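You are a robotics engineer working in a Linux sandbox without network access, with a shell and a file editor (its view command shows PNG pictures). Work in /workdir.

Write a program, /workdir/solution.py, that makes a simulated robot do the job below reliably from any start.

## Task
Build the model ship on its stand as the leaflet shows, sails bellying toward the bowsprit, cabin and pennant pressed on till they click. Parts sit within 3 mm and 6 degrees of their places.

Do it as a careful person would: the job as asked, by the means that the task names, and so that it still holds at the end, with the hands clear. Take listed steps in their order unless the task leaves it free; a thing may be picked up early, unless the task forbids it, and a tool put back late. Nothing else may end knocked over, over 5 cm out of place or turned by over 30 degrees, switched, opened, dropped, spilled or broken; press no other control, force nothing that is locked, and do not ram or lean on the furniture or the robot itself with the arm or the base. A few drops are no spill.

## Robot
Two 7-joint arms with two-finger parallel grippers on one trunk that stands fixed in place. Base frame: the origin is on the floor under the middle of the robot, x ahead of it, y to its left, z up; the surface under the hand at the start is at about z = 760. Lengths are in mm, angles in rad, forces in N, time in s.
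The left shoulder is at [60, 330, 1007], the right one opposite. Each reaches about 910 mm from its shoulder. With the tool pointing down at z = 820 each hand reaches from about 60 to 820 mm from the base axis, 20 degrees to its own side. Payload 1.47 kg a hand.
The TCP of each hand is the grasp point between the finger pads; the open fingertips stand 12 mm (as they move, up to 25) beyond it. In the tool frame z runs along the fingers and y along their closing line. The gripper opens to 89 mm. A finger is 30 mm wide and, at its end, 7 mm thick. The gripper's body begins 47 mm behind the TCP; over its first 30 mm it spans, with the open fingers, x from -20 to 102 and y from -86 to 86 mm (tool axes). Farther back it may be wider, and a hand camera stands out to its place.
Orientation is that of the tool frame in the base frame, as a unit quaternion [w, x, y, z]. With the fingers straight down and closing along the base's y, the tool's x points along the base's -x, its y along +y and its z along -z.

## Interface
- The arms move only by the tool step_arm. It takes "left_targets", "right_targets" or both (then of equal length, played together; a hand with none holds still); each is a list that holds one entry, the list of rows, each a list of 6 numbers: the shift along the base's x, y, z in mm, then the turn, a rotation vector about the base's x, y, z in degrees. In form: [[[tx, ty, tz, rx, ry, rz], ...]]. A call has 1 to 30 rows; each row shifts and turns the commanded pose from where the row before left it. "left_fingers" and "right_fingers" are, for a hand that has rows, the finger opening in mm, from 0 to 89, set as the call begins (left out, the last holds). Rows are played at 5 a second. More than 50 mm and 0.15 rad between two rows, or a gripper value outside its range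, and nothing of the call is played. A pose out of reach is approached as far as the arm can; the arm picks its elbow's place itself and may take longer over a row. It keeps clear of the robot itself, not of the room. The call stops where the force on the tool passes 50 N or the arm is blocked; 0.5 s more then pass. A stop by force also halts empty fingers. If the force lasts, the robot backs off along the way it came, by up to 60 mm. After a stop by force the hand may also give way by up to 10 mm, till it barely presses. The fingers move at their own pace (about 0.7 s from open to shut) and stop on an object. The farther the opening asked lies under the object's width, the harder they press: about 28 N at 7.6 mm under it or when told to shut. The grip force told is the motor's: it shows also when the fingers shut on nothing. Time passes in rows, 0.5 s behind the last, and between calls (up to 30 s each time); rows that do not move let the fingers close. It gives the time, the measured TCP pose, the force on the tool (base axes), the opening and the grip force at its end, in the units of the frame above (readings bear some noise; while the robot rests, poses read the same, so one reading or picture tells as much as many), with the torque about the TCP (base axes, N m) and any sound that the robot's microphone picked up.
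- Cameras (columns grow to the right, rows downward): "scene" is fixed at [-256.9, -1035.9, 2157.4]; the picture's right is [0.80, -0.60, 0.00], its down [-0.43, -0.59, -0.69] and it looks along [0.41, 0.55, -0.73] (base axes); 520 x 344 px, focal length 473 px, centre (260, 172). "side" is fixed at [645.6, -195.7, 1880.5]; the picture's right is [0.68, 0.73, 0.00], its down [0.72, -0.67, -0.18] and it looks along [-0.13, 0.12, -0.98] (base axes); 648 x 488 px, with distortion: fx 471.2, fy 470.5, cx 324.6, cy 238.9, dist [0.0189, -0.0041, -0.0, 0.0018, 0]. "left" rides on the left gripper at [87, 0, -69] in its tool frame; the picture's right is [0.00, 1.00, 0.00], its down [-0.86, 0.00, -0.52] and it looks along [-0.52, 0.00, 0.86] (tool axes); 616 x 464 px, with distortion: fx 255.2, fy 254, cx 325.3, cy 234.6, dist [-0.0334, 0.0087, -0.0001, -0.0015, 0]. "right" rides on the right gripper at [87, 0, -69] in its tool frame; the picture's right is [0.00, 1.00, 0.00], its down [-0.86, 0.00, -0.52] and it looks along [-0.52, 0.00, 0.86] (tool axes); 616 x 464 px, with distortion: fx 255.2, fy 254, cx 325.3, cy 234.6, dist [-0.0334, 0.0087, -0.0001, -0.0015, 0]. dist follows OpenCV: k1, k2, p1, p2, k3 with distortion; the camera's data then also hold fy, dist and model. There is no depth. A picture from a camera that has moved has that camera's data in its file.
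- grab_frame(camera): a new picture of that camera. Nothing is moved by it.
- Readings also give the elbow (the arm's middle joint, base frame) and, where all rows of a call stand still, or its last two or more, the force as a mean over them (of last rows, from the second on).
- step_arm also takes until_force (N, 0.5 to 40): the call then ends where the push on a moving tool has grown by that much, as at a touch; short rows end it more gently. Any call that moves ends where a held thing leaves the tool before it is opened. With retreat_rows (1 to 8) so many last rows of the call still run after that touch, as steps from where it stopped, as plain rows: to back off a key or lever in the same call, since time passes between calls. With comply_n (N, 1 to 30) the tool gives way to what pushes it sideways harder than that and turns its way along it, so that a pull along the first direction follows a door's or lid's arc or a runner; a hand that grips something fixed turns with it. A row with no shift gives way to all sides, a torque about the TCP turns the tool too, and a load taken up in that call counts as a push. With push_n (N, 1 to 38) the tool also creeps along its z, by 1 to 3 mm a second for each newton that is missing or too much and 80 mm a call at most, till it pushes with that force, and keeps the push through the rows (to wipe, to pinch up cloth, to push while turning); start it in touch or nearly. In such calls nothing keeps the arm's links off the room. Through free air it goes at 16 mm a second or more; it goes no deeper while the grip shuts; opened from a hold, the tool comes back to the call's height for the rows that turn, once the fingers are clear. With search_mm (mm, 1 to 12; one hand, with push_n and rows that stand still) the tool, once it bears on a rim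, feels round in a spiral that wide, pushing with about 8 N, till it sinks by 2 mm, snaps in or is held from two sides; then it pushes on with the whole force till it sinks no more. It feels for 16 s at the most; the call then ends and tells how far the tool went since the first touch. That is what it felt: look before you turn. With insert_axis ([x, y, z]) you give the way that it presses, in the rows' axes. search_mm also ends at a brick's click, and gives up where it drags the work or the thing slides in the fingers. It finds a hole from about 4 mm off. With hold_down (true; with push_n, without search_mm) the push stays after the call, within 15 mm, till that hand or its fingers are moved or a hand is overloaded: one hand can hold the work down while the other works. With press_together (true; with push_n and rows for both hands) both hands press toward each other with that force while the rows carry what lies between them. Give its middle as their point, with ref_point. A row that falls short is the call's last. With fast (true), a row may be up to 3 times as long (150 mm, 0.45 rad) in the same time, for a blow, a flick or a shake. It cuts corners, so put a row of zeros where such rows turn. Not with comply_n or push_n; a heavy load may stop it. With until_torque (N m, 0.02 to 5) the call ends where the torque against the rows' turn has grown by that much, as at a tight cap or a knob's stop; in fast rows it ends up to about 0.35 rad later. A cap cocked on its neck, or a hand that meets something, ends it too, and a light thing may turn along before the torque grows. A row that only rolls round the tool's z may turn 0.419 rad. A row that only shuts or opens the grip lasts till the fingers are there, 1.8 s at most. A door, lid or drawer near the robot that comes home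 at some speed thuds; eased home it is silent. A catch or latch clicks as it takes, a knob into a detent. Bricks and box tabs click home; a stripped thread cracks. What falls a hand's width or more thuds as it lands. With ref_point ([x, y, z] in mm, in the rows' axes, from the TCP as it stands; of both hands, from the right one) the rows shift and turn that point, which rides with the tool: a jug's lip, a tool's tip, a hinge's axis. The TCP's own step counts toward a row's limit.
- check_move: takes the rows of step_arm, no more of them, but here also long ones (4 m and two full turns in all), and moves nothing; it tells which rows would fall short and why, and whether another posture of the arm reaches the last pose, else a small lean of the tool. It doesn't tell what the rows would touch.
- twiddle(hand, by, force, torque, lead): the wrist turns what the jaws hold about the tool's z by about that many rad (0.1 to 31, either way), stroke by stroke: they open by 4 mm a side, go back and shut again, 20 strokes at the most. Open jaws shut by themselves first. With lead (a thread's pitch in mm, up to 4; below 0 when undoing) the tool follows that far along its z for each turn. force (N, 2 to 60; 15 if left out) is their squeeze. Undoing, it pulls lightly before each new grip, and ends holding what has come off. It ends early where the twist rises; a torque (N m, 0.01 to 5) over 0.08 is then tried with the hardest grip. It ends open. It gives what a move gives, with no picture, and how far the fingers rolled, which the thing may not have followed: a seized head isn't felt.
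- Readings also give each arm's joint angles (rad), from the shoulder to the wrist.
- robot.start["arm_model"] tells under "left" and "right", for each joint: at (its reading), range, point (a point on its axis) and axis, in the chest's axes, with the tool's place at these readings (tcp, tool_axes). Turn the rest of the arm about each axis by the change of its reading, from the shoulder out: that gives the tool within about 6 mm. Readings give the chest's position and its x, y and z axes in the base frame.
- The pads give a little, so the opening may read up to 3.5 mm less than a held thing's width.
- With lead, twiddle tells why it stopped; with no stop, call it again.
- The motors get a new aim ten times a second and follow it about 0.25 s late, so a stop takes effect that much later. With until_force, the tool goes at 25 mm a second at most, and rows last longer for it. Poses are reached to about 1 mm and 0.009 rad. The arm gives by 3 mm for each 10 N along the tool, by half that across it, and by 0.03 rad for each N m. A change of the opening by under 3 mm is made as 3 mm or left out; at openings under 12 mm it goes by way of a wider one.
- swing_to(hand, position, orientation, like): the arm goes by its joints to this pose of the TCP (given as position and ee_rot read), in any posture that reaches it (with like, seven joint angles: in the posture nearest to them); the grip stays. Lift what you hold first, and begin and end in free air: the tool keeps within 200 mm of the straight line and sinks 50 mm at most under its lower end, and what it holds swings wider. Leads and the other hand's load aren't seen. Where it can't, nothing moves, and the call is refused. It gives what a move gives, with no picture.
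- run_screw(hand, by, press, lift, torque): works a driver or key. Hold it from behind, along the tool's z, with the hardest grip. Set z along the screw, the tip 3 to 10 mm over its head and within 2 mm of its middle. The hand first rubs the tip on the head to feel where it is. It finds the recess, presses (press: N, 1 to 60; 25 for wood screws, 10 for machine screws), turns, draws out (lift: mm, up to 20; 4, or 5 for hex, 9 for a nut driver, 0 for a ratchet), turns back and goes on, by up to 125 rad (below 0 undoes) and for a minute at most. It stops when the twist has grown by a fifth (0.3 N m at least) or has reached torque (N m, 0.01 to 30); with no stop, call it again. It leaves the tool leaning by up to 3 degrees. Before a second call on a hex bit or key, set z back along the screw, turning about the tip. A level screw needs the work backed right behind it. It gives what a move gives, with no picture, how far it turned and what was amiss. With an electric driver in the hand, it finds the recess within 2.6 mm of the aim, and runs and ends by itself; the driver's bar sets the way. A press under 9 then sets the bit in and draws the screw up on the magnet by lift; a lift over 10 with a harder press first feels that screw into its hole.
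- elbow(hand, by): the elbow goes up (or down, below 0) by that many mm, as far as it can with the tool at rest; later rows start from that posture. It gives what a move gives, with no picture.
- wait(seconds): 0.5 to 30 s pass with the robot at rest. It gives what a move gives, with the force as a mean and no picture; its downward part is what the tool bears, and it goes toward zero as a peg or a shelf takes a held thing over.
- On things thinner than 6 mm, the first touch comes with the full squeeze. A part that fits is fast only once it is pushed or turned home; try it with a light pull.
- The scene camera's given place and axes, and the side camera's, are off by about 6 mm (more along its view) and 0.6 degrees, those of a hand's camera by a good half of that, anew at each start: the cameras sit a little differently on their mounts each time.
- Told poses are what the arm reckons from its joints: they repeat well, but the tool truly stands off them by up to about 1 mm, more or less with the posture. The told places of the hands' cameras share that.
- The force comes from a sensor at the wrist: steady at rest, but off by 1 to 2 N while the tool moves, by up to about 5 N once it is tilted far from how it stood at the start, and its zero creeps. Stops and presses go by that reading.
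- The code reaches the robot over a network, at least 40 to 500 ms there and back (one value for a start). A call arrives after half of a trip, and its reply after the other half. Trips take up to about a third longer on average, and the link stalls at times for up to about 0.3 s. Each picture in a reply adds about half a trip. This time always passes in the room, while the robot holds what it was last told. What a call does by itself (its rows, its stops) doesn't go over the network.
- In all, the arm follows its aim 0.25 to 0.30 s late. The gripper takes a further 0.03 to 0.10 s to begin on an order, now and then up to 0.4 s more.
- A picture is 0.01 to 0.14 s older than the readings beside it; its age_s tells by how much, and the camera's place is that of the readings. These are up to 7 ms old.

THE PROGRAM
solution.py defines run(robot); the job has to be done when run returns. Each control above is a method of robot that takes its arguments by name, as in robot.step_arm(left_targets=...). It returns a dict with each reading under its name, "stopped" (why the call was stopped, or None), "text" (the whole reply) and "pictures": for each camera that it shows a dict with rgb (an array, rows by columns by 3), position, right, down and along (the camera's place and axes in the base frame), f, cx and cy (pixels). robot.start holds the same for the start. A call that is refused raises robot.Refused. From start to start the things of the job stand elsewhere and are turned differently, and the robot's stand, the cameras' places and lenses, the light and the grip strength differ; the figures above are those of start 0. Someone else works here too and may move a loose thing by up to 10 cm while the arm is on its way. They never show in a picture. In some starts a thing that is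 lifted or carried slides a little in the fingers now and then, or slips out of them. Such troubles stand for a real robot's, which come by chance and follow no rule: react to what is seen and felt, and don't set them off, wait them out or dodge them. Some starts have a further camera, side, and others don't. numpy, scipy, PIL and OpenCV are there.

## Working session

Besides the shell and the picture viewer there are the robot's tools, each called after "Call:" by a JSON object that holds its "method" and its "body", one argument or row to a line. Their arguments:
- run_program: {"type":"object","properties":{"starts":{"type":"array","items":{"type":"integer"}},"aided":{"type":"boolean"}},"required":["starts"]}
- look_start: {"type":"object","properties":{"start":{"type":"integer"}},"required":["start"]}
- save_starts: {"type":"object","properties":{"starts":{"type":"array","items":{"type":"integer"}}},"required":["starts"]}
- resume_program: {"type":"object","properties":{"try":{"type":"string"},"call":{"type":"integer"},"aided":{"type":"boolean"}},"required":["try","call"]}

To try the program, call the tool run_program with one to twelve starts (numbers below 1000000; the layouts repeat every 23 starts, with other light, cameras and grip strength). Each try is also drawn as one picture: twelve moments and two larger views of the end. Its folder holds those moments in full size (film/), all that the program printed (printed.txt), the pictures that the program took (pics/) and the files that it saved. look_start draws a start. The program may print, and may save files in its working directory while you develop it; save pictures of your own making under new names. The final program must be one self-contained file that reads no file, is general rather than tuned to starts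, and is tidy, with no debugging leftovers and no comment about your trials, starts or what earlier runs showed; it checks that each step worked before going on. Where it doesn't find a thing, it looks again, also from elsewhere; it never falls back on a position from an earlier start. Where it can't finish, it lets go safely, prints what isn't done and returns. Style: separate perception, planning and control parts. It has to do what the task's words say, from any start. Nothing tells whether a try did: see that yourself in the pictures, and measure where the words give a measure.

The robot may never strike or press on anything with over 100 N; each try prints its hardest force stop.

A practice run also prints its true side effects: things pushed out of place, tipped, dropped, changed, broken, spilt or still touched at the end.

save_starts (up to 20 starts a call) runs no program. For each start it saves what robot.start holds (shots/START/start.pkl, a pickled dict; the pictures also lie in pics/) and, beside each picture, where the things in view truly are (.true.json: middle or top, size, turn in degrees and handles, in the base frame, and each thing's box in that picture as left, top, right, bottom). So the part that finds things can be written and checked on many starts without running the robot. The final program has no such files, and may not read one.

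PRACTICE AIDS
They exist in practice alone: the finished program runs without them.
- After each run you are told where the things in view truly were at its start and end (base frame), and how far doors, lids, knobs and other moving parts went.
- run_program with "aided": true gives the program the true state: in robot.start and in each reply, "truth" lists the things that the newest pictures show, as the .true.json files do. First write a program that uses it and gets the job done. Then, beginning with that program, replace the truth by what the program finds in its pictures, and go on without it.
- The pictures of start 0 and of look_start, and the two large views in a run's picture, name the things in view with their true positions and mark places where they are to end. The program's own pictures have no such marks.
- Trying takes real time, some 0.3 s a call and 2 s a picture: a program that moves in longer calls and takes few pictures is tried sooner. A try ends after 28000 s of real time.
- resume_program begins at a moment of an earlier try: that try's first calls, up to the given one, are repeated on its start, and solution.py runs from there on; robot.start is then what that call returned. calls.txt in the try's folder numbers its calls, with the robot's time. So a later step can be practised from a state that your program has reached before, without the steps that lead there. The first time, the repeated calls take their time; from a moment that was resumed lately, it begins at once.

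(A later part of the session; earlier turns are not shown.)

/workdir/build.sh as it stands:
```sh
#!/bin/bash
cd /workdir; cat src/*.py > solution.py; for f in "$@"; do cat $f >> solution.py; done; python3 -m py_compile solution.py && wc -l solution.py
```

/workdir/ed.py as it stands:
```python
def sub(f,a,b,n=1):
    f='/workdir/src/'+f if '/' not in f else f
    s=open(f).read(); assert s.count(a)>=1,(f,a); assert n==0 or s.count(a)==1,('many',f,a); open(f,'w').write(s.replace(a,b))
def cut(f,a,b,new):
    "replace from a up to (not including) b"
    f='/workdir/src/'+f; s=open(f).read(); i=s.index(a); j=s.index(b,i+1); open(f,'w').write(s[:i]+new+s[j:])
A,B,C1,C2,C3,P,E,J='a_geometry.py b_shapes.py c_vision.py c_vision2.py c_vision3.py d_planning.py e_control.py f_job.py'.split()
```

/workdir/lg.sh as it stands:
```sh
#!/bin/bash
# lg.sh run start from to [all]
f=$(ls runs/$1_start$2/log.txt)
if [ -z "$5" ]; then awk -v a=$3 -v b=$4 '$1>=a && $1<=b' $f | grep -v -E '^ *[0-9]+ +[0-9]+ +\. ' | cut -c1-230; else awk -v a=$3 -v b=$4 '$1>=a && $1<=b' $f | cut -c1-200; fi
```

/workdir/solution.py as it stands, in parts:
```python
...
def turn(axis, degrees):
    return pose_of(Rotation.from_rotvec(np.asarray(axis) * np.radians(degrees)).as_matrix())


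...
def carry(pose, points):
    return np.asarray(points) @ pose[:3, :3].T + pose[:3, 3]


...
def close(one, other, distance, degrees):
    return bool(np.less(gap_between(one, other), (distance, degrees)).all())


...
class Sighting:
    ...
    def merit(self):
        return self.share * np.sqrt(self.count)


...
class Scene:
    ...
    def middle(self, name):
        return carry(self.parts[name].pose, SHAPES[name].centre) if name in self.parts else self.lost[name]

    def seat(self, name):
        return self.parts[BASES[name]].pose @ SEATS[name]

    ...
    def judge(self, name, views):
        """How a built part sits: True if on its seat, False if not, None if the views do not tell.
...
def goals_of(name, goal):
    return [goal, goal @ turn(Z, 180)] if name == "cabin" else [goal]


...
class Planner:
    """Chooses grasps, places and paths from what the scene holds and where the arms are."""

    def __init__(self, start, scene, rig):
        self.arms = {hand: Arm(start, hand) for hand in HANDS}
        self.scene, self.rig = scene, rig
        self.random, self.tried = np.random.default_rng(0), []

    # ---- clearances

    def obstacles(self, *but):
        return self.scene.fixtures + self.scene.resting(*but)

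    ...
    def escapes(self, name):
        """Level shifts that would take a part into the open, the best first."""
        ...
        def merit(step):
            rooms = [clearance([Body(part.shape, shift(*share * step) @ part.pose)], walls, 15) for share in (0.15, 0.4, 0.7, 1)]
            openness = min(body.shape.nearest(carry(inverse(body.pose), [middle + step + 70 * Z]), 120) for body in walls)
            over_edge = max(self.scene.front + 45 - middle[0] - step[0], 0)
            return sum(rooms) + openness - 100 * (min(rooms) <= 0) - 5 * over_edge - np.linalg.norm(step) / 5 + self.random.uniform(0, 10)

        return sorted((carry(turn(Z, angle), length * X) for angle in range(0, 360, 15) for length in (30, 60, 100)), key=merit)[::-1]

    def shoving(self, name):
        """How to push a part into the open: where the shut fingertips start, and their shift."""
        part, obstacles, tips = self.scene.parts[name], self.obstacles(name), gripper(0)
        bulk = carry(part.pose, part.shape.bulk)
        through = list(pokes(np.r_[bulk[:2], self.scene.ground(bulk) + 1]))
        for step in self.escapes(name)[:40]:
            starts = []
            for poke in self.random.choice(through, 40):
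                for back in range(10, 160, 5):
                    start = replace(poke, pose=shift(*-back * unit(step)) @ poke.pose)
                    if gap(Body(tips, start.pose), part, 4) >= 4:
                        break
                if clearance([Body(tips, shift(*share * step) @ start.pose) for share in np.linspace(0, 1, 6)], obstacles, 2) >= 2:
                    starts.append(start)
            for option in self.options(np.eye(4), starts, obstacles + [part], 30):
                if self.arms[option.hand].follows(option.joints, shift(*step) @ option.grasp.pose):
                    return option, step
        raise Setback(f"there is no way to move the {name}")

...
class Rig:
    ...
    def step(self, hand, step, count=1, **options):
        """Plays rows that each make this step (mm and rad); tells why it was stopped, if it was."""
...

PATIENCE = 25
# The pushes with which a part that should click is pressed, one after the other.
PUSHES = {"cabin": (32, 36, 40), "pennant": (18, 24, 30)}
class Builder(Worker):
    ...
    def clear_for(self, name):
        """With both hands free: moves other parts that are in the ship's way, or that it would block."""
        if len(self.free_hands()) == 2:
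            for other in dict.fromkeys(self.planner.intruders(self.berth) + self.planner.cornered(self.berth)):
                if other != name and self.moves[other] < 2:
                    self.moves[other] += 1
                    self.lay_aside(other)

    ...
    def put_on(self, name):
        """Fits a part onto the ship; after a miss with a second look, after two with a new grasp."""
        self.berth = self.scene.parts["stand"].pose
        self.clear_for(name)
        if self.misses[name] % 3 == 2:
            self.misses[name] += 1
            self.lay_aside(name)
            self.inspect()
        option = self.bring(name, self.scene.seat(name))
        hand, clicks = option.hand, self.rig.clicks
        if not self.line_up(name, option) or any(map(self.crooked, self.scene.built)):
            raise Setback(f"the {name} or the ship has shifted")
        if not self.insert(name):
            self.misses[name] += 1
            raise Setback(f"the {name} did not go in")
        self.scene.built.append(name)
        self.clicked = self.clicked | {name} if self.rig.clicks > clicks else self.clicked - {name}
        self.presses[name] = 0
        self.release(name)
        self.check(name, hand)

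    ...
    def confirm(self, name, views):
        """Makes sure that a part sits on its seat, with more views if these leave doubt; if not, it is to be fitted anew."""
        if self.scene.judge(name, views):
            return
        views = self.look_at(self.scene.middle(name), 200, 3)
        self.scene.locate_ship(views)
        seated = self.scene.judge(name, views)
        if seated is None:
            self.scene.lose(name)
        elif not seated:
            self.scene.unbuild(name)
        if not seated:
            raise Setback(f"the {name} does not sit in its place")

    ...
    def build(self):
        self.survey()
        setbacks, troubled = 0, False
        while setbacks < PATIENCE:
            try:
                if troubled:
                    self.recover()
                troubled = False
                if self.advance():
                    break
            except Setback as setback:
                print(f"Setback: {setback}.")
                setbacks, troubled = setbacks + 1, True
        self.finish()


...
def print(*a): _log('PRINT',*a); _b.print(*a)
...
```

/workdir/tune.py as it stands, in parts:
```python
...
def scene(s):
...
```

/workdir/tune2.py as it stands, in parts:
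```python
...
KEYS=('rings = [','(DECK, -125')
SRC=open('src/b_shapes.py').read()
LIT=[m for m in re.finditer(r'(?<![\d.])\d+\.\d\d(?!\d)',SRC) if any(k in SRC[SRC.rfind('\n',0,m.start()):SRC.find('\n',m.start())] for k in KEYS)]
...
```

```bash
cd /workdir && cat src/c_vision.py src/c_vision2.py
```

```text
# ======================================================================================
# Perception
# ======================================================================================

# For each colour: a dim and a bright shade of it, and how far its two colour ratios stray.
PALETTE = {"white": ((153, 151, 151), (235, 240, 242), (0.07, 0.09)),
           "wood": ((128, 106, 71), (207, 187, 141), (0.05, 0.06)),
           "cloth": ((9, 40, 91), (18, 73, 151), (0.15, 0.07)),
           "oak": ((120, 80, 35), (200, 155, 80), (0.06, 0.10)),
           "brown": ((46, 24, 15), (103, 69, 55), (0.12, 0.13)),
           "red": ((130, 22, 16), (215, 54, 49), (0.21, 0.11)),
           "navy": ((15, 13, 21), (42, 46, 84), (0.10, 0.19)),
           "black": ((5, 2, 1), (38, 36, 35), (0.14, 0.10)),
           "yellow": ((119, 77, 13), (223, 187, 52), (0.09, 0.24)),
           "brass": ((93, 56, 5), (175, 133, 34), (0.08, 0.21)),
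           "cream": ((120, 103, 78), (215, 208, 184), (0.07, 0.09))}
COLOURS = list(PALETTE)
UNKNOWN = len(COLOURS)


def tone(rgb):
    """Brightness and two colour ratios, as logarithms, with the camera's soft highlights undone."""
    rgb = np.minimum(np.asarray(rgb, np.float32), 255)
    red, green, blue = np.moveaxis(np.log((rgb + 12) / np.sqrt(275 - rgb)), -1, 0)
    return np.stack([(red + green + blue) / 3, red - green, blue - green], -1)


DIM, BRIGHT = (tone([entry[k] for entry in PALETTE.values()]) for k in (0, 1))
RATIO_STRAY = np.array([entry[2] for entry in PALETTE.values()], np.float32)


def unlikeness(rgb, codes):
    """How many usual strays (squared) shades are off the colours with these codes."""
    off, half = tone(rgb) - (DIM + BRIGHT)[codes] / 2, (BRIGHT - DIM)[codes] / 2
    level = off[..., :1] / half[..., :1]
    ratios = (off - level.clip(-1.5, 1.5) * half)[..., 1:] / RATIO_STRAY[codes]
    return level[..., 0] ** 2 + (ratios ** 2).sum(-1)


def colour_codes(shape):
    return np.array([COLOURS.index(piece.colour) for piece in shape.pieces])


class Camera:
    """A hand's camera, with what has been learnt about its seat and its colour cast."""

    def __init__(self, hand, picture, tool):
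        self.hand, self.focal = hand, picture["f"]
        self.centre, self.size = np.array([picture["cx"], picture["cy"]]), picture["rgb"].shape[1::-1]
        lens, plain = (np.array([[self.focal, 0, picture["cx"]], [0, fy, picture["cy"]], [0, 0, 1]])
                       for fy in (picture.get("fy", self.focal), self.focal))
        self.maps = cv2.initUndistortRectifyMap(lens, np.array(picture.get("dist", [0.0] * 5)), None, plain,
                                                self.size, cv2.CV_32FC1)
        axes = Rotation.from_matrix(np.c_[picture["right"], picture["down"], picture["along"]]).as_matrix()
        self.seat = inverse(tool) @ pose_of(axes, picture["position"])
        self.error = np.zeros(6)
        self.gain = np.ones(3)

    def balance(self, views):
        """Sets the colour gain so that cloth and boards get their usual colours."""
        spots = box(np.arange(430, 760, 12), np.arange(-600, 600, 12), (TABLE,))
        shades = []
        for view in views:
            pixels = view.pixels(carry(inverse(view.eye()), spots))
            shades.append(view.sample(pixels[None, view.covers(pixels, 20)])[0])
        shades = np.vstack(shades)[:, None]
        ground = [COLOURS.index(colour) for colour in ("cloth", "wood", "white")]
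        for step in (0.1, 0.03, 0.01):
            gains = self.gain * np.exp(step * box(range(-3, 4), (0,), range(-3, 4)))
            likeness = [np.log(((1 + unlikeness(shades * gain, ground) / 8) ** -4).sum(1) + 0.01).sum() for gain in gains]
            self.gain = gains[np.argmax(likeness)]


class View:
    """A picture without distortion, and where both hands were when it was taken."""

    def __init__(self, camera, rgb, tools, openings):
        self.camera, self.hand, self.tools, self.openings = camera, camera.hand, tools, openings
        self.focal, self.centre, self.size = camera.focal, camera.centre, camera.size
        self.image = cv2.remap(np.asarray(rgb, np.float32), *camera.maps, cv2.INTER_CUBIC,
                               borderMode=cv2.BORDER_REPLICATE).clip(0, 255)
        self.stray = np.zeros(6)

    def tool(self, hand):
        """A tool's pose; the camera's own one with the arm's stray from its reading."""
        return self.tools[hand] @ motion(self.stray) if hand == self.hand else self.tools[hand]

    def eye(self):
        return self.tool(self.hand) @ self.camera.seat @ motion(self.camera.error)

    def pixels(self, points):
        """Where points of the camera's frame show."""
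        return self.centre + self.focal * points[..., :2] / np.maximum(points[..., 2:], 1)

    def rays(self, pixels):
        return np.c_[(pixels - self.centre) / self.focal, np.ones(len(pixels))]

    def covers(self, pixels, margin):
        return ((pixels > margin) & (pixels < np.array(self.size) - 1 - margin)).all(-1)

    def sample(self, pixels):
        return cv2.remap(self.image, pixels.astype(np.float32), None, cv2.INTER_LINEAR,
                         borderMode=cv2.BORDER_REPLICATE)


@dataclass(eq=False)
class Body:
    """A thing at a pose: in the room, or in the tool frame of the hand that holds it."""
    shape: Shape
    pose: np.ndarray
    hand: str = None

    def seen_from(self, view):
        return inverse(view.eye()) @ (view.tool(self.hand) @ self.pose if self.hand else self.pose)


def first_hits(view, bodies, pixels):
    """Depth, body and piece that the rays through these pixels meet first."""
    rays = view.rays(pixels)
    depth = np.full(len(rays), np.inf)
    owner, piece = np.full(len(rays), -1), np.zeros(len(rays), int)
    for index, body in enumerate(bodies):
        eye = inverse(body.seen_from(view))
        reach, hit = body.shape.cast(eye[:3, 3], rays @ eye[:3, :3].T)
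        nearer = reach < depth
        depth[nearer], owner[nearer], piece[nearer] = reach[nearer], index, hit[nearer]
    return depth, owner, piece


class Outline:
    """The colour borders that a body should show in a view, and the borders found near them."""

    def __init__(self, view, body, others, spacing=3.0):
        self.view, self.body = view, body
        seen = body.seen_from(view)
        points, normals, pieces = body.shape.outline(inverse(seen)[:3, 3], spacing / view.focal)
        near = carry(seen, points)
        normals = unit((normals @ seen[:3, :3].T)[:, :2])
        pixels = view.pixels(near)
        keep = (near[:, 2] > 20) & view.covers(pixels, 4)
        points, normals, pieces, pixels, depth = (a[keep] for a in (points, normals, pieces, pixels, near[:, 2]))
        bodies = [body] + others
        hits = first_hits(view, bodies, np.vstack([pixels + side * normals for side in (-0.3, 1.2, -2.5)]))
        depths, owners, hit_pieces = (a.reshape(3, -1) for a in hits)
        beyond, exact = np.full(len(points), UNKNOWN), np.zeros(len(points), bool)
        for index, other in enumerate(bodies):
            here = owners[1] == index
            beyond[here] = colour_codes(other.shape)[hit_pieces[1, here]]
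            exact[here] = other.shape.exact[hit_pieces[1, here]] == 1
        inside = colour_codes(body.shape)[pieces]
        hidden = ((depths < depth - 3) & (owners != 0))[1:].any(0)
        keep = (owners[0] == 0) & (hit_pieces[0] == pieces) & (beyond != inside) & ~hidden
        self.points, self.normals, self.pieces, self.inside, self.beyond = (
            a[keep] for a in (points, normals, pieces, inside, np.where(exact, beyond, UNKNOWN)))
        self.targets = pixels[keep]
        self.trust = np.zeros(keep.sum())

    def match(self, span):
        """Looks across each border point, up to span pixels, for the border that suits best."""
        view = self.view
        if not len(self.points):
            return
        pixels = view.pixels(carry(self.body.seen_from(view), self.points))
        steps = np.arange(-span - 2, span + 2.1, 0.5)
        line = pixels[:, None] + steps[:, None] * self.normals[:, None]
        along = (self.normals[:, ::-1] * (-1, 1))[:, None]
        rgb = sum(view.sample(line + side * along) for side in (-1, 0, 1)) * view.camera.gain / 3
        rise = np.linalg.norm(rgb[:, 2:] - rgb[:, :-2], axis=-1)[:, 2:-2]
        before, slope, after = rise[:, :-2], rise[:, 1:-1], rise[:, 2:]
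        inner, outer = rgb[:, 1:-7], rgb[:, 7:-1]
        contrast = np.linalg.norm(inner - outer, axis=-1) / (np.linalg.norm(inner + outer, axis=-1) / 2 + 40)
        shades = (1, 2.5) if self.body.hand else (1,)
        own, own_outer = (np.min([unlikeness(side * shade, self.inside[:, None]) + shade - 1 for shade in shades], 0)
                          for side in (inner, outer))
        beyond = np.minimum(self.beyond, UNKNOWN - 1)[:, None]
        other = np.where(self.beyond[:, None] < UNKNOWN, unlikeness(outer, beyond), 0)
        suits = (1 + own / 25) ** -2 * (1 + other / 40) ** -1 / (1 + np.exp(np.clip((own - own_outer) / 3 - 1, -9, 9)))
        score = (slope > before) * (slope >= after) * suits * contrast ** 2 / (contrast ** 2 + 0.12 ** 2)
        rows = np.arange(len(score))
        best = (score * np.exp(-(steps[4:-4] / span) ** 2)).argmax(1)
        bend = np.maximum((2 * slope - before - after)[rows, best], 1e-6)
        offset = steps[4:-4][best] + np.clip(0.25 * (after - before)[rows, best] / bend, -0.25, 0.25)
        self.targets = pixels + offset[:, None] * self.normals
        self.trust = score[rows, best]

    def misses(self):
        """How far the found borders are from the model's (pixels), the points as the camera sees them,
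        and how a point's move changes its miss."""
        near = carry(self.body.seen_from(self.view), self.points)
        miss = ((self.targets - self.view.pixels(near)) * self.normals).sum(1)
        pull = np.c_[self.normals, -(self.normals * near[:, :2]).sum(1) / near[:, 2]] * self.view.focal / near[:, 2:]
        return miss, near, pull

    def agreement(self):
        """For each border point, from 0 to 1: whether the picture shows it where the model has it."""
        return np.minimum(2 * self.trust, 1) * np.exp(-(self.misses()[0] / 1.5) ** 2)


def leverage(points, pull, frame, pivot=(0, 0, 0)):
    """How the misses change with a motion in a frame, about a pivot of that frame."""
    return np.c_[pull @ frame[:3, :3], np.cross(points - carry(frame, pivot), pull) @ frame[:3, :3]]


@dataclass
class Slack:
    """How far a body may be off its believed pose: shifts (mm) and turns (degrees) about a pivot."""
    shifts: tuple
    turns: tuple
    pivot: np.ndarray = None

    def weights(self):
        return 1 / np.r_[np.broadcast_to(self.shifts, 3), np.radians(np.broadcast_to(self.turns, 3))] ** 2


ARM_STRAY = Slack(0.5, 0.06)
CAMERA_STRAY = Slack(3, 0.35)


def gripper(opening):
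    return gripper_shape(OPEN if opening > OPEN - 1 else round(max(opening, 0) * 2) / 2)


def hands_in(view):
    return [Body(gripper(view.openings[hand]), np.eye(4), hand) for hand in HANDS]


def fit(views, movable, scenery=(), spans=(9, 6, 4, 3, 2), calibrate=False):
    """Moves bodies till their outlines lie on the borders in the views.

    movable maps each body to its slack. The arm's stray in each view is found along with them,
    and with calibrate the cameras' seats too. Gives the outlines as they end.
    """
    bodies = list(movable)
    cameras = list({view.hand: view.camera for view in views}.values()) if calibrate else []
    slot = {id(item): slice(6 * i, 6 * i + 6) for i, item in enumerate(bodies + list(views) + cameras)}
    size = 6 * len(slot)
    pivots = {body: carry(body.pose, body.shape.centre) if slack.pivot is None else slack.pivot
              for body, slack in movable.items()}
    slacks = [*movable.values()] + [ARM_STRAY] * len(views) + [CAMERA_STRAY] * len(cameras)
    prior, moved = np.diag(np.ravel([slack.weights() for slack in slacks])), np.zeros(size)
    for camera in cameras:
        moved[slot[id(camera)]] = camera.error
    for view in views:
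        view.stray = np.zeros(6)
    for span in spans:
        outlines = []
        for view in views:
            present = bodies + list(scenery) + hands_in(view)
            measured = bodies + [body for body in present[-2:] if calibrate and body.hand == view.hand]
            outlines += [Outline(view, body, [other for other in present if other is not body]) for body in measured]
        for outline in outlines:
            outline.match(span)
        for _ in range(3):
            system, goal = prior.copy(), -prior @ moved
            for outline in outlines:
                view, body = outline.view, outline.body
                miss, points, pull = outline.misses()
                rows = np.zeros((len(miss), size))
                room = inverse(view.eye())
                if body in movable:
                    frame = room @ view.tool(body.hand) if body.hand else room
                    rows[:, slot[id(body)]] = leverage(points, pull, frame, pivots[body] + moved[slot[id(body)]][:3])
                if body.hand != view.hand:
                    rows[:, slot[id(view)]] = -leverage(points, pull, room @ view.tool(view.hand))
                if calibrate:
                    rows[:, slot[id(view.camera)]] = -leverage(points, pull, np.eye(4))
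                weight = outline.trust * body.shape.exact[outline.pieces] / (1 + (miss / (0.3 * span)) ** 2) ** 2 / (0.35 * span) ** 2
                if body not in movable:
                    weight /= len(views)
                system += rows.T @ (rows * weight[:, None])
                goal += rows.T @ (miss * weight)
            step = np.linalg.solve(system, goal)
            for body in bodies:
                body.pose = motion(step[slot[id(body)]], pivots[body] + moved[slot[id(body)]][:3]) @ body.pose
            for view in views:
                view.stray = view.stray + step[slot[id(view)]]
            for camera in cameras:
                camera.error = camera.error + step[slot[id(camera)]]
            moved += step
    return outlines


def agreement(outlines):
    """The share of the outlines' points that the pictures bear out, and how many there are."""
    points = np.concatenate([outline.agreement() for outline in outlines] + [[]])
    return points.sum() / (len(points) + 5), len(points)


def outlines_of(body, outlines):
    return [outline for outline in outlines if outline.body is body]


def calibrate_on_fingers(camera, views):
    """Finds how a camera sits on its hand from where its open fingers show."""
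    trials = []
    for start in itertools.product((-4, 0, 4), (-4, 0, 4), (-7, 0, 7)):
        camera.error = np.r_[start, 0.0, 0.0, 0.0]
        trials.append((agreement(fit(views[:2], {}, spans=(8, 5, 3), calibrate=True))[0], camera.error))
    camera.error = max(trials, key=lambda trial: trial[0])[1]
    fit(views, {}, spans=(5, 3, 2), calibrate=True)


def colour_evidence(view, known, patch):
    """For each pixel of the halved picture and each colour: how much it speaks for that colour.

    Colours count little where they spread much wider than patch (mm), and pixels that the
    hands or known things account for speak for nothing.
    """
    levels = np.arange(4, 256, 8, dtype=np.float32)
    shades = np.stack(np.meshgrid(levels, levels, levels, indexing="ij"), -1)[..., None, :]
    likeness = (1 + unlikeness(shades * view.camera.gain, np.arange(UNKNOWN)) / 8) ** -4
    ground = np.isin(COLOURS, ("wood", "cloth", "white"))
    rivals = (likeness * ground).sum(-1, keepdims=True) - likeness * ground + 0.02
    table = (likeness / (likeness + rivals)).astype(np.float32)
    half = (view.size[0] // 2, view.size[1] // 2)
    shares = table[tuple(np.moveaxis(view.image.astype(np.uint8) // 8, -1, 0))]
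    shares = shares.reshape(half[1], 2, half[0], 2, -1).mean((1, 3))
    width = int(2 * patch * view.focal / max(view.eye()[2, 3] - TABLE, 100)) | 1
    evidence = shares - np.maximum(cv2.blur(shares, (width, width)), 0.25)
    filled = np.zeros((UNKNOWN + 1,) + half[::-1], np.uint8)
    for body in known + hands_in(view):
        for piece in body.shape.pieces:
            points = carry(body.seen_from(view), piece.points)
            if points[:, 2].min() > 10:
                layer = filled[UNKNOWN if body.hand else COLOURS.index(piece.colour)]
                cv2.fillConvexPoly(layer, cv2.convexHull((view.pixels(points) / 2).astype(np.int32)), 1)
    explained = (np.moveaxis(filled[:UNKNOWN], 0, -1) * shares).max(-1) > 0.3
    evidence[explained | (filled[UNKNOWN] > 0)] = -0.05
    return evidence


class Probes:
    """Points on a shape, spread evenly over its colours, at which pictures are asked for those colours."""

    def __init__(self, shape, telling, count=120):
        points, normals, pieces = shape.skin(shape.radius / 40)
        codes = colour_codes(shape)[pieces]
        told = np.isin(np.take(COLOURS, codes), telling)
        weight = np.bincount(codes)[codes] ** -0.6 * np.where(told, 1, np.maximum(shape.exact[pieces], 0.3))
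        chosen = np.random.default_rng(0).choice(len(points), count, replace=False, p=weight / weight.sum())
        self.points, self.normals, self.codes = points[chosen], normals[chosen], codes[chosen]
        self.ways = unit(np.array([way for way in itertools.product((-1, 0, 1), repeat=3) if any(way)], float))
        self.shown = np.array([shape.cast(shape.centre + 400 * way, self.points - shape.centre - 400 * way)[0] > 0.995
                               for way in self.ways]) & (self.ways @ self.normals.T > 0.15)

    def score(self, axes, places, views, maps, count):
        total, seen = np.zeros(len(axes)), np.zeros(len(axes))
        points, codes = self.points[:count].T.astype(np.float32), self.codes[:count]
        for view, evidence in zip(views, maps):
            room = inverse(view.eye())
            turned, origins = room[:3, :3] @ axes, carry(room, places)
            here = np.flatnonzero((origins[:, 2] > 30) & view.covers(view.pixels(origins), -100))
            turned, origins = turned[here].astype(np.float32), origins[here].astype(np.float32)
            near = (turned.reshape(-1, 3) @ points).reshape(len(here), 3, count) + origins[..., None]
            scale = np.float32(view.focal / 2) / np.maximum(near[:, 2], 1)
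            column, row = ((near[:, k] * scale + np.float32(view.centre[k] / 2 + 0.25)).astype(np.int32) for k in (0, 1))
            height, width = evidence.shape[:2]
            shown = self.shown[(-np.einsum("nij,ni->nj", turned, origins) @ self.ways.T).argmax(1), :count]
            inside = (column >= 0) & (column < width) & (row >= 0) & (row < height)
            found = evidence[row.clip(0, height - 1), column.clip(0, width - 1), codes]
            total[here] += (found * (shown & inside)).sum(1) / (shown.sum(1) + 0.1 * count)
            seen[here] += (shown & inside).sum(1) / (shown.sum(1) + 1)
        return total / (seen + 0.7)


def random_attitudes(random, count, rest, wobble):
    """Orientations near a resting one, at any heading; wobble is how far they stray (degrees)."""
    spin = Rotation.from_rotvec(np.outer(random.uniform(-np.pi, np.pi, count), Z))
    stray = Rotation.from_rotvec(random.normal(size=(count, 3)) * np.radians(wobble) * (1, 1, 0))
    return (spin * stray).as_matrix() @ rest[:3, :3]


def distinct(axes, places, scores, count, apart=10.0):
    """The indices of the best poses that differ from each other and do not all crowd in one place."""
    chosen = []
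    for index in np.argsort(-scores)[:1500]:
        distances = np.linalg.norm(places[chosen] - places[index], axis=1)
        same = (distances < apart) & ((axes[chosen] * axes[index]).sum((1, 2)) > 2.8)
        if not same.any() and len(chosen) < count and (distances < 4 * apart).sum() < 0.6 * count:
            chosen.append(index)
    return chosen


@dataclass
class Habit:
    """How a thing tends to lie about: its telling colours, the size of their patches, its resting
    attitudes, each with its wobble (degrees), and the heights of its lowest point."""
    colours: tuple
    patch: float
    rests: list
    heights: tuple = (TABLE - 1, BOARD + 3)


def within(points, region, margin=0.0):
    return ((points[..., :2] > np.subtract(region[0], margin)) & (points[..., :2] < np.add(region[1], margin))).all(-1)


def search(views, shape, habit, region, known=(), tries=120000, count=8):
    """The poses at which a thing's colours suit the views best, within a region and outside the known things."""
    random = np.random.default_rng(1)
    probes = Probes(shape, habit.colours)
    sharp = [colour_evidence(view, list(known), habit.patch) for view in views]
    soft = [cv2.GaussianBlur(cv2.dilate(evidence, np.ones((3, 3))), (0, 0), 1) for evidence in sharp]
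    rim = shape.corners[ConvexHull(shape.corners).vertices]
    all_axes, all_places = [np.zeros((0, 3, 3))], [np.zeros((0, 3))]
    share = tries // (max(len(views), 1) * len(habit.colours) * len(habit.rests))
    for (view, evidence), colour in itertools.product(zip(views, sharp), habit.colours):
        eye, code = view.eye(), COLOURS.index(colour)
        rows, columns = np.nonzero(evidence[..., code] > 0.2)
        rays = view.rays(2.0 * np.c_[columns, rows] + 0.5) @ eye[:3, :3].T
        down = rays[:, 2] < -0.2
        ground = eye[:3, 3] + rays[down] * (BOARD + 20 - eye[2, 3]) / rays[down, 2:]
        rays = rays[down][within(ground, region, shape.radius)]
        for rest, wobble in habit.rests if len(rays) else ():
            axes = random_attitudes(random, share, rest, wobble)
            arm = np.einsum("nij,nj->ni", axes, random.choice(probes.points[probes.codes == code], share))
            height = random.uniform(*habit.heights, share) - (axes[:, 2] @ rim.T).min(1) + arm[:, 2]
            ray = random.choice(rays, share)
            all_axes.append(axes)
            all_places.append(eye[:3, 3] + ray * ((height - eye[2, 3]) / ray[:, 2])[:, None] - arm)
    axes, places = np.vstack(all_axes), np.vstack(all_places)
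    middles = places + axes @ shape.bulk
    allowed = within(middles, region)
    for body in known:
        inner = carry(inverse(body.pose), middles)
        near = np.flatnonzero((np.abs(inner - body.shape.centre) < body.shape.half_size).all(1) & allowed)
        for part in np.array_split(near, len(near) // 2000 + 1):
            allowed[part] = body.shape.distance(inner[part]) > 0
    if not allowed.any():
        return []
    axes, places = axes[allowed], places[allowed]
    scores = [probes.score(axes[i:i + 5000], places[i:i + 5000], views, soft, 50) for i in range(0, len(axes), 5000)]
    chosen = distinct(axes, places + axes @ shape.centre, np.concatenate(scores), 40)
    axes, places = axes[chosen], places[chosen]
    tilt = min(1.0, max(wobble for _, wobble in habit.rests) / 5)
    for size in (6, 5, 4, 3, 3, 2.5, 2, 1.5, 1.5, 1):
        jitter = random.normal(size=(len(axes), 60, 6)) * size * random.uniform(0, 1, (len(axes), 60, 1))
        jitter[:, 0] = 0
        spin = jitter[..., 3:] * (tilt, tilt, 1) / np.minimum(shape.radius, 40)
        new_axes = Rotation.from_rotvec(spin.reshape(-1, 3)).as_matrix() @ np.repeat(axes, 60, 0)
        middles = (places + axes @ shape.centre)[:, None] + jitter[..., :3]
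        new_places = middles.reshape(-1, 3) - new_axes @ shape.centre
        lowest = new_places[:, 2] + (new_axes[:, 2] @ rim.T).min(1)
        new_places[:, 2] += lowest.clip(*habit.heights) - lowest
        scores = probes.score(new_axes, new_places, views, soft if size > 3 else sharp, len(probes.points))
        best = scores.reshape(-1, 60).argmax(1) + 60 * np.arange(len(axes))
        axes, places, scores = new_axes[best], new_places[best], scores[best]
    middles = places + axes @ shape.centre
    return [(pose_of(axes[i], places[i]), scores[i])
            for i in distinct(axes, middles, scores, count) if within(middles[i], region, 10)]


UPRIGHT = np.eye(4)
FACES = [UPRIGHT, turn(Y, 180)] + [turn(Y, 90) @ turn(Z, spin) for spin in (0, 90, 180, 270)]
SAILS_DOWN = turn(Y, 90) @ turn(Z, -BRACE)
ON_ITS_SIDE = [(turn(Y, 90) @ turn(Z, spin), 12) for spin in (-90, 90, 180)]
HABITS = {"stand": Habit(("brass",), 150, [(UPRIGHT, 0)], (TABLE, TABLE)),
          "hull": Habit(("oak",), 100, [(UPRIGHT, 0)], (BOARD, BOARD)),
          "cabin": Habit(("oak", "navy"), 50, [(UPRIGHT, 6)]),
          "bowsprit": Habit(("red",), 25, [(UPRIGHT, 4)]),
          "pennant": Habit(("yellow", "red"), 20, [(UPRIGHT, 0), (UPRIGHT, 4)] + ON_ITS_SIDE),
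          **{name: Habit(("brown",), 20, [(SAILS_DOWN, 12)], (TABLE - 6, BOARD + 20)) for name in MAST_HOLES}}
```

```bash
cd /workdir && ./lg.sh 026 41 80 290 | cut -c1-180 | head -60; ./lg.sh 026 41 370 440 | cut -c1-180 | head -20
```

```text
 86   173   FIT17 track v[19] False q0 0.67 best 0.72/614 n9 hull [ 0.3 -0.1  0.6 -0.1 -0.1  0.1] 
 86   173  LINE_UP hull <left w55 at[-11.  -0.  43.] z[ 0.  0. -1.] y[ 0. -1. -0.] c0.2>
 87   176   RAISED stopped (left hand): the held thing left the tool; the commanded pose is now the measured one ['line_up', 'go_to', 'go', 'hop', 'swing']
 87   176 PRINT Setback: stopped (left hand): the held thing left the tool; the commanded pose is now the measured one.
 87   176 RECOVER
 88   178 FIND hull
 88   178  LOOK_AT  290 3
101   200  FIT18 sight v[20,21,22]  q0 0.09 best 0.59/1142 n207 hull ('[717.  49. 775.] h-80', 52) 32s
101   200  LOOK_AT  278.0590033869943 4
118   261  FIT19 sight v[23,24,25,26]  q0 0.73 best 0.73/1689 n1 hull [-0.9 -0.2 -1.1 -0.  -0.1 -0.1] 
118   261 PUT_ON hull
118   261  cornered [664. -10. 761.] h-90 9s
118   261  fetching hull 6s
118   261  FIND hull
118   261   LOOK_AT  290 3
130   297   FIT20 sight v[27,28,29]  q0 0.71 best 0.71/1238 n1 hull [-0.5 -0.4 -0.  -0.3  0.2 -0.2] 
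130   297  fetching hull 6s
130   297  LAY_ASIDE hull
130   297   relay hull 5s
130   297   SHOVE hull
130   297    shoving hull 11s
140   341    FIND hull
140   341     LOOK_AT  290 3
155   369     FIT21 sight v[30,31,32]  q0 0.65 best 0.65/1153 n1 hull [ 4.3 -0.6 -0.5  0.9  0.4  6.8] 
155   369  fetching hull 6s
155   369  FIND hull
155   369   LOOK_AT  290 3
165   390   FIT22 sight v[33,34,35]  q0 0.75 best 0.75/1112 n1 hull [-2.3  4.   1.2 -0.6  0.9  0. ] 
165   390  fetching hull 6s
165   390  LAY_ASIDE hull
165   390   relay hull 5s
165   390   SHOVE hull
165   390    shoving hull 11s
175   435    FIND hull
175   435     LOOK_AT  290 3
190   463     FIT23 sight v[36,37,38]  q0 0.50 best 0.70/1293 n53 hull [-1.9 18.2  0.3  2.6 -6.3  1.4] 8s
190   463  fetching hull 3s
190   463  TAKE hull <left w55 at[-73.   0.  49.] z[ 0.8  0.  -0.5] y[-0. -1. -0.] c7.8>
201   489   FIT24 sight v[39,40]  q0 0.77 best 0.77/916 n1 hull [ 1.6 -0.5  0.7  0.   0.1 -0.1] 
201   489   FIT25 sight v[39,40]  q0 0.49 best 0.50/180 n259 bowsprit [-0.6 -0.9 -0.   0.   0.1 -0.5] 11s
208   514   FIT26 track v[41] False q0 0.76 best 0.78/547 n9 hull [-0.2  0.1  0.5 -0.2 -0.2 -0.1] 
209   520  TAKE hull <right w55 at[-8.  0. 43.] z[-0.3  0.  -1. ] y[-0. -1. -0.] c0.2>
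222   538   FIT27 track v[42,43,44] True q0 0.43 best 0.65/1619 n9 hull [-2.4 -0.5  0.2  0.1 -1.6 -0. ] 2s
230   555   FIT28 track v[45] True q0 0.33 best 0.61/599 n9 hull [-0.4  0.3  1.4  0.1 -0.5  0.1] 
232   561  LINE_UP hull <right w55 at[-7. -0. 44.] z[-0.2  0.  -1. ] y[ 0. -1. -0.] c0.2>
232   561   path right 5s
243   581   FIT29 track v[48] False q0 0.59 best 0.60/600 n101 hull [-0.1  0.1  0.1 -0.1 -0.   0. ] 9s
243   581   FIT30 locate_ship v[46,47,48] True q0 0.69 best 0.69/136 n1 stand [ 0.5 -2.   0.3 -0.2 -0.1  0.1] 
243   581   FIT31 measure v[46,47,48]  q0.61/1803 hull [-0. -0. -0.  0. -0. -0.] stand [ 0.  -0.4  0.3  0.  -0.  -0. ] 
246   593   FIT32 track v[49] False q0 0.57 best 0.58/600 n101 hull [-0. -0.  0. -0.  0.  0.] 9s
246   593   FIT33 measure v[46,47,49]  q0.60/1803 hull [ 0. -0. -0.  0.  0. -0.] stand [ 0. -0.  0.  0.  0.  0.] 
246   593  INSERT hull
248   610  RELEASE hull
261   625  FIT34 locate_ship v[50,51,52] True q0 0.65 best 0.65/1715 n1 stand [ 0.6 -0.7  0.5 -0.1 -0.2  0. ] 
261   625  FIT35 measure v[50,51,52]  q0.65/1491 hull [-0.1 -0.1 -0.  -0.1  0.1  0. ] stand [ 0.2 -0.1  0.1  0.   0.1 -0.2] 
261   625  JUDGE hull True off seat [-0.8  0.2 -0.1  0.2 -0.1  0.1]
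261   625 PUT_ON cabin
261   625  cornered [665. -13. 763.] h-90 6s
263   638  TAKE cabin <left w47 at[ 0.  0. 31.] z[ 0.  0. -1.] y[-1. -0. -0.] c0.2>
275   654   FIT36 sight v[53,54,55]  q0 0.79 best 0.79/413 n28 cabin [ 0.9 -0.4  0.4  0.  -0.  -0.3] 
375   823   FIT49 track v[70] False q0 0.65 best 0.65/137 n9 bowsprit [ 0.5 -0.7 -0.8  0.7  0.8  0.5] 
375   823  LAY_ASIDE bowsprit
375   823   layby bowsprit 5s
375   823   SET_DOWN bowsprit <left w18 at[-7. -0. 28.] z[ 0.7 -0.  -0.7] y[-0. -1.  0.] c3.9> [668. 444. 761.] h17
376   831    path left 9s
382   848    FIT50 track v[71] False q0 0.70 best 0.75/133 n9 bowsprit [-0.3  0.2 -0.2 -0.3 -1.2 -0.2] 
384   853    RELEASE bowsprit
397   868    FIT51 sight v[72,73,74]  q0 0.62 best 0.62/330 n28 bowsprit [-0.2  0.1  0.6  0.4 -0.1  0. ] 
397   868  TAKE bowsprit <left w18 at[-4.  0. 28.] z[ 0.3  0.  -1. ] y[-0. -1. -0.] c1.4>
412   890   FIT52 sight v[75,76,77]  q0 0.59 best 0.60/343 n28 bowsprit [ 0.3 -0.   0.1 -0.1 -0.1  0.2] 
419   905   FIT53 track v[78] False q0 0.58 best 0.60/175 n9 bowsprit [ 0.5  0.1  0.1 -0.3  0.4 -0.1] 
419   905  LINE_UP bowsprit <left w18 at[-3. -0. 28.] z[ 0.3  0.  -1. ] y[ 0. -1. -0.] c2.6>
430   920   FIT54 track v[81] False q0 0.69 best 0.76/153 n9 bowsprit [-0.5  0.2  0.3 -0.3 -0.4  0.2] 
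430   920   FIT55 locate_ship v[79,80,81] True q0 0.76 best 0.76/643 n1 stand [ 1.3  0.7 -1.2  0.6 -0.8  0. ] 
430   920   FIT56 measure v[79,80,81]  q0.75/519 bowsprit [ 0.4 -0.  -0.4 -0.   0.3  0. ] stand [ 0.3  0.3 -0.1  0.2 -0.2  0. ] 
433   924   FIT57 track v[82] False q0 0.71 best 0.71/174 n9 bowsprit [ 0.1  0.1 -0.  -0.   0.2 -0. ] 
433   924   FIT58 measure v[79,80,82]  q0.75/520 bowsprit [-0.1 -0.1  0.   0.  -0.2  0. ] stand [-0.1  0.4 -0.1  0.2 -0.1  0.1] 
433   924  INSERT bowsprit
435   932  RELEASE bowsprit
```

View /workdir/runs/026_start41/film.png

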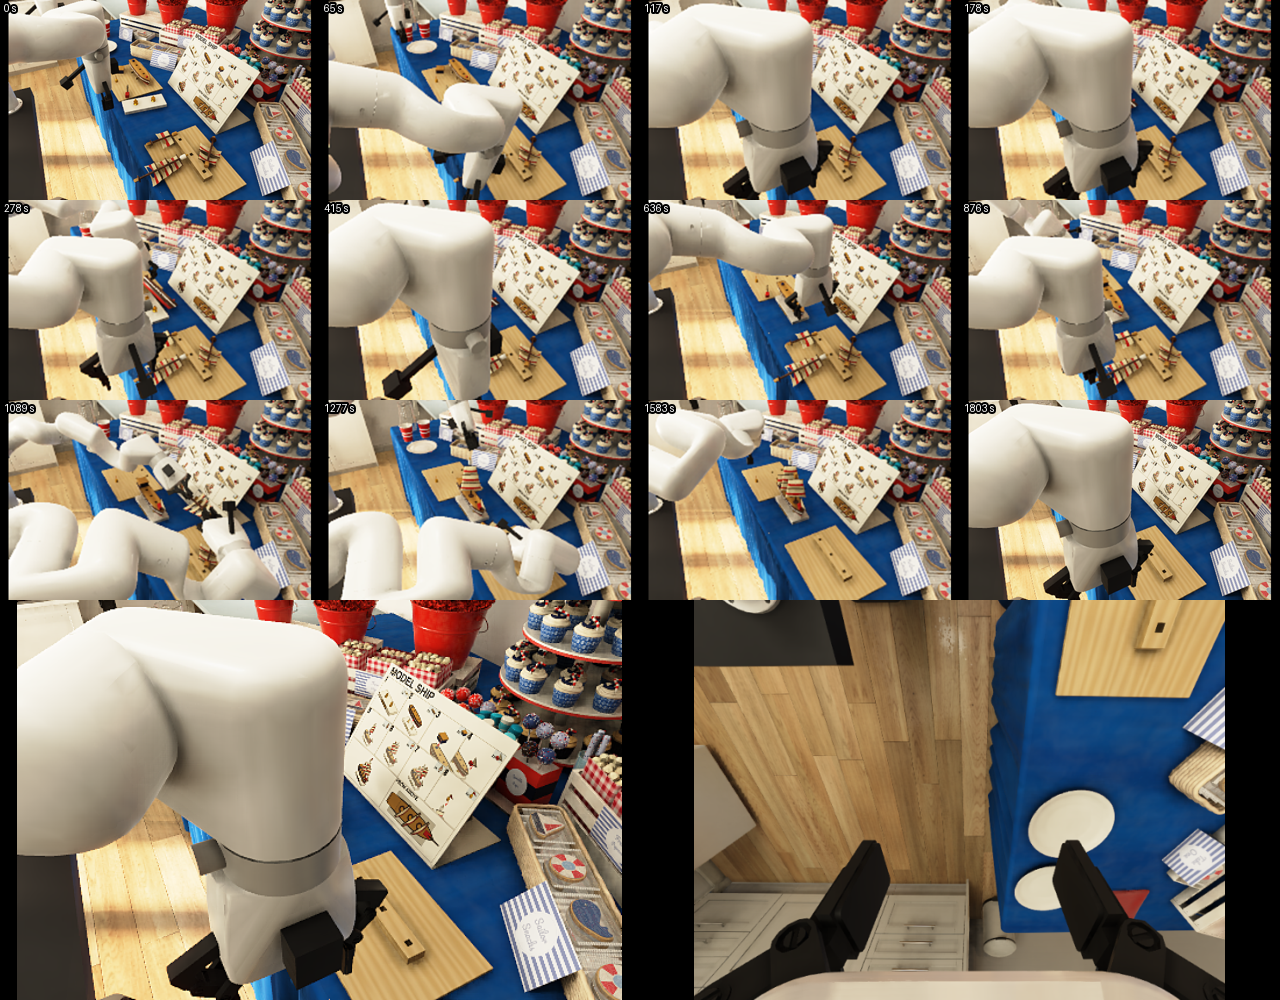

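```bash
cd /workdir && cat > e17.py <<'EOF'
from ed import *
import re
# shoves do not go round in circles
sub(P,"        self.random, self.tried = np.random.default_rng(0), []\n","        self.random = np.random.default_rng(0)\n        self.tried, self.nooks = [], []\n")
sub(P,'''    """Chooses grasps, places and paths from what the scene holds and where the arms are."""''','''    """Chooses grasps, places and paths from what the scene holds and where the arms are.

    tried lists the tool's poses in the grasps so far, and nooks the places where a part could not be gripped.
    """''')
cut(P,"            over_edge = max(self.scene.front + 45","\n    def shoving(",'''            over_edge = max(self.scene.front + 45 - middle[0] - step[0], 0)
            returns = sum(np.linalg.norm(middle + step - nook) < 25 for nook in self.nooks)
            return sum(rooms) + openness - 100 * (min(rooms) <= 0) - 5 * over_edge - 60 * returns - np.linalg.norm(step) / 5

        steps = [carry(turn(Z, angle), length * X) for angle in range(0, 360, 15) for length in (30, 60, 100)]
        return sorted(steps, key=lambda step: self.random.uniform(0, 10) - merit(step))
''')
sub(P,"        for step in self.escapes(name)[:40]:\n","        self.nooks.append(self.scene.middle(name))\n        for step in self.escapes(name)[:40]:\n")
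# a part that has clicked is not pulled off again, and one found on its seat stays there
sub(J,'''        """Makes sure that a part sits on its seat, with more views if these leave doubt; if not, it is to be fitted anew."""
        if self.scene.judge(name, views):
            return
''','''        """Makes sure that a part sits on its seat, with more views if these leave doubt; if not, it is to be fitted anew.

        A part that has clicked is left where it is.
        """
        if self.scene.judge(name, views) or name in self.clicked:
            return
''')
sub(J,'''        self.berth = self.scene.parts["stand"].pose
        self.clear_for(name)
''','''        part, seat = self.scene.parts[name], self.scene.seat(name)
        if not part.hand and any(close(end, part.pose, 3, 5) for end in goals_of(name, seat)):
            part.pose = seat
            self.scene.built.append(name)
            return
        self.berth = self.scene.parts["stand"].pose
        self.clear_for(name)
''')
sub(J,"PATIENCE = 25\n","# After so many setbacks or so many seconds the job is given up.\nPATIENCE, TIME_LIMIT = 25, 7000\n")
sub(J,"while setbacks < PATIENCE:",'while setbacks < PATIENCE and self.rig.readings["time"] < TIME_LIMIT:')
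s=open('src/b_shapes.py').read()
def r(m):
    v=float(m.group(0))
    if v<0.5 or m.group(0) in('2.47','0.61','0.63'): return m.group(0)
    return ('%.1f'%(v+1e-6)).rstrip('0').rstrip('.')
s=re.sub(r'\d+\.\d\d\b',r,s)
open('src/b_shapes.py','w').write(s)
EOF
python3 e17.py && ./build.sh && python3 - <<'EOF'
import ast,re
s=open('/workdir/solution.py').read(); t=ast.parse(s)
names=set()
for n in ast.walk(t):
    if isinstance(n,(ast.FunctionDef,ast.ClassDef)): names.add(n.name)
    if isinstance(n,ast.Attribute) and isinstance(n.ctx,ast.Store): names.add(n.attr)
for n in t.body:
    if isinstance(n,ast.Assign): names|={x.id for g in n.targets for x in ast.walk(g) if isinstance(x,ast.Name)}
    if isinstance(n,(ast.Import,ast.ImportFrom)): names|={a.asname or a.name for a in n.names}
print([n for n in names if len(re.findall(r'\b'+n+r'\b',s))<2])
for f in ast.walk(t):
    if isinstance(f,ast.FunctionDef):
        st={x.id for x in ast.walk(f) if isinstance(x,ast.Name) and isinstance(x.ctx,ast.Store)}|{a.arg for a in f.args.args}; ld={x.id for x in ast.walk(f) if isinstance(x,ast.Name) and isinstance(x.ctx,ast.Load)}
        if st-ld-{'_','self'}: print(f.name,st-ld)
L=s.split('\n'); print(len(L),[sum(len(l)>k for l in L) for k in (120,125,130,135)])
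EOF
grep -n '.\{126,\}' src/*.py | cut -c1-260; sed -n 5,30p src/b_shapes.py
```

```text
2646 solution.py
['run']
2647 [52, 28, 12, 2]
src/c_vision.py:269:                weight = outline.trust * body.shape.exact[outline.pieces] / (1 + (miss / (0.3 * span)) ** 2) ** 2 / (0.35 * span) ** 2
src/c_vision3.py:80:        rival = best_of(examine(views, replace(sighting.body, pose=pose), slack, known, (9, 5, 3)) for pose in rivals(sighting.body))
src/c_vision3.py:152:                        ([(-80, 610 + nudge), (-25, 420 + nudge), (75, 280 + nudge), (185, 215), (300, 215), (300, 900), (-80, 900)], 105),
src/c_vision3.py:195:        over = [within(carry(inverse(board.pose), points), around(np.zeros(2), board.shape.half_size[:2])) for board in self.boards]
src/c_vision3.py:246:        self.fixtures += boards + [Body(CHOCKS, boards[0].pose), Body(RACK, boards[1].pose), Body(BACKDROP, self.leaflet.pose)]
src/c_vision3.py:255:        outlines = fit(views, {body: LEVEL if lean(body.pose) < 1 else LOOSE for body in self.others()}, spans=(3, 2, 2), calibrate=True)
src/c_vision3.py:368:            self.parts[name] = polish(views, examine(views, self.parts[name], SEATED, known), SEATED, known, spins, 1.06).body
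src/d_planning.py:110:    if np.linalg.norm(carry(relative, other.shape.centre) - one.shape.centre) > one.shape.radius + other.shape.radius + limit:
src/d_planning.py:183:        pitches = {sign * pitch for pitch in (0, 15, 30, 45, 60, 90, 120, 150, 180) for sign in (1, -1) if pitch <= self.pitch}
src/d_planning.py:185:            yield from (self.grasp(spin, pitch, side, offset, self.depth, self.spare) for offset in ((0, 8) if pitch else (0,)))
src/d_planning.py:192:        return self.grasp(spin, random.uniform(-1, 1) * self.pitch, random.choice((1, -1)), random.uniform(-1, 1) * self.play,
src/d_planning.py:245:        return [(turn(Y, pitch) @ turn(Z, spin - BRACE), abs(pitch - 90) / 5 + spin / 90) for pitch in (90, 68) for spin in (0, 180)]
src/d_planning.py:247:    tumbled = {"stand": [], "hull": sides + over, "cabin": sides + ends + over, "bowsprit": sides + ends[:1], "pennant": sides}
src/d_planning.py:337:        return self.obstacles(*but) + self.hand_bodies(other, self.rig.tool(other), *but) + [self.links(other, self.rig.joints(other))]
src/d_planning.py:366:        ways = [Z, -tool[:3, 2]] + [unit(carry(turn(Z, angle), X) + rise * Z) for rise in (1, 0.1) for angle in range(0, 360, 30)]
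src/d_planning.py:389:            tools[:, :3, :3] = Rotation.from_rotvec(random.normal(size=(len(seeds), 3)) * 0.12 * spread).as_matrix() @ tools[:, :3, :3]
src/d_planning.py:446:        return joints[min(range(len(tools)), key=lambda i: (self.room_at(hand, joints[i], self.obstacles(), 30) < 30, costs[i]))]
src/d_planning.py:457:        costs += 0.1 * np.abs(joints - self.rig.joints(hand)).sum(1) + self.random.uniform(0, 0.3, len(costs)) + 8 * stands[:, 2]
src/d_planning.py:500:        return self.options(goal, [grasp for grasp in grasps if grasp.firm], self.obstacles(name), DEPTHS[name] + HOVER, hands)
src/d_planning.py:524:        return min(options, key=lambda option: option.cost - 0.1 * clearance(option.grasp.approach(room), obstacles[-3:], 30))
src/d_planning.py:533:            rooms = [clearance([Body(part.shape, shift(*share * step) @ part.pose)], walls, 15) for share in (0.15, 0.4, 0.7, 1)]
src/d_planning.py:555:                if clearance([Body(tips, shift(*share * step) @ start.pose) for share in np.linspace(0, 1, 6)], obstacles, 2) >= 2:
src/d_planning.py:604:                          @ turn(Z, random.normal() * 25) @ turn(Y, random.uniform(-50, 10)) @ turn(X, random.normal() * 15) @ level
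src/d_planning.py:673:            drop = carry(attitude, SHAPES[name].corners)[:, 2].min() - carry(tool, gripper(grasp.opening).corners)[:, 2].min()
src/d_planning.py:684:        poses = np.array([shift(*random.uniform(*region)) @ turn(Z, random.uniform(-180, 180)) @ attitude for _ in range(600)])
src/d_planning.py:689:        rims = np.ptp(np.hstack([scene.ground(points + offset) for offset in box(15, 15, (0,))]), axis=1) + np.ptp(grounds, axis=1)
src/d_planning.py:706:        best, laybys = Layby(), [layby for laying in self.layings(name, held.grasp) for layby in self.spots(name, held, laying, berth)]
src/f_job.py:8:FEELERS = 2.2 * np.array([(x, y, 0) for x, y in ((0, 0), (0, 1), (0, -1), (1, 0), (-1, 0), (1, 1), (-1, -1), (1, -1), (-1, 1))])
# ======================================================================================

OPEN = 89.0
TABLE = 760.0
BOARD = TABLE + 9
KEEL = 35
DECK = 44.5
BRACE = -25.2
STUDS = {"cabin": -94.3, "bowsprit": 91.8}
MAST_HOLES = {"tall mast": 1.7, "middle mast": 50.7, "short mast": -47.2}
MAST_HEIGHTS = {"tall mast": 183.1, "middle mast": 148, "short mast": 113.1}
# Each sail: the height and half length of its yard, and the height of its foot.
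SAILS = {"tall mast": [(73.8, 43.8, 38), (115.4, 35.8, 79.7), (157.1, 27.8, 121.3)],
         "middle mast": [(77.1, 40.7, 38), (122.1, 32.7, 83)],
         "short mast": [(87.1, 37.8, 38.2)]}
# Half the hull's beam at the deck, from stern to bow.
DECK_LINE = np.array([(-125, 18.7), (-100, 22.4), (-70, 25.1), (-40, 26.2), (0, 26.5), (30, 26.3),
                      (50, 25.2), (70, 22.4), (90, 17.3), (110, 8.7), (125, 0.5)])


def post(half, base, tip, chamfer):
    """A square post with a chamfered tip."""
    shoulder = tip - np.sign(tip - base) * chamfer
    return np.vstack([box(half, half, (base, shoulder)), box(half - chamfer, half - chamfer, (tip,))])
```

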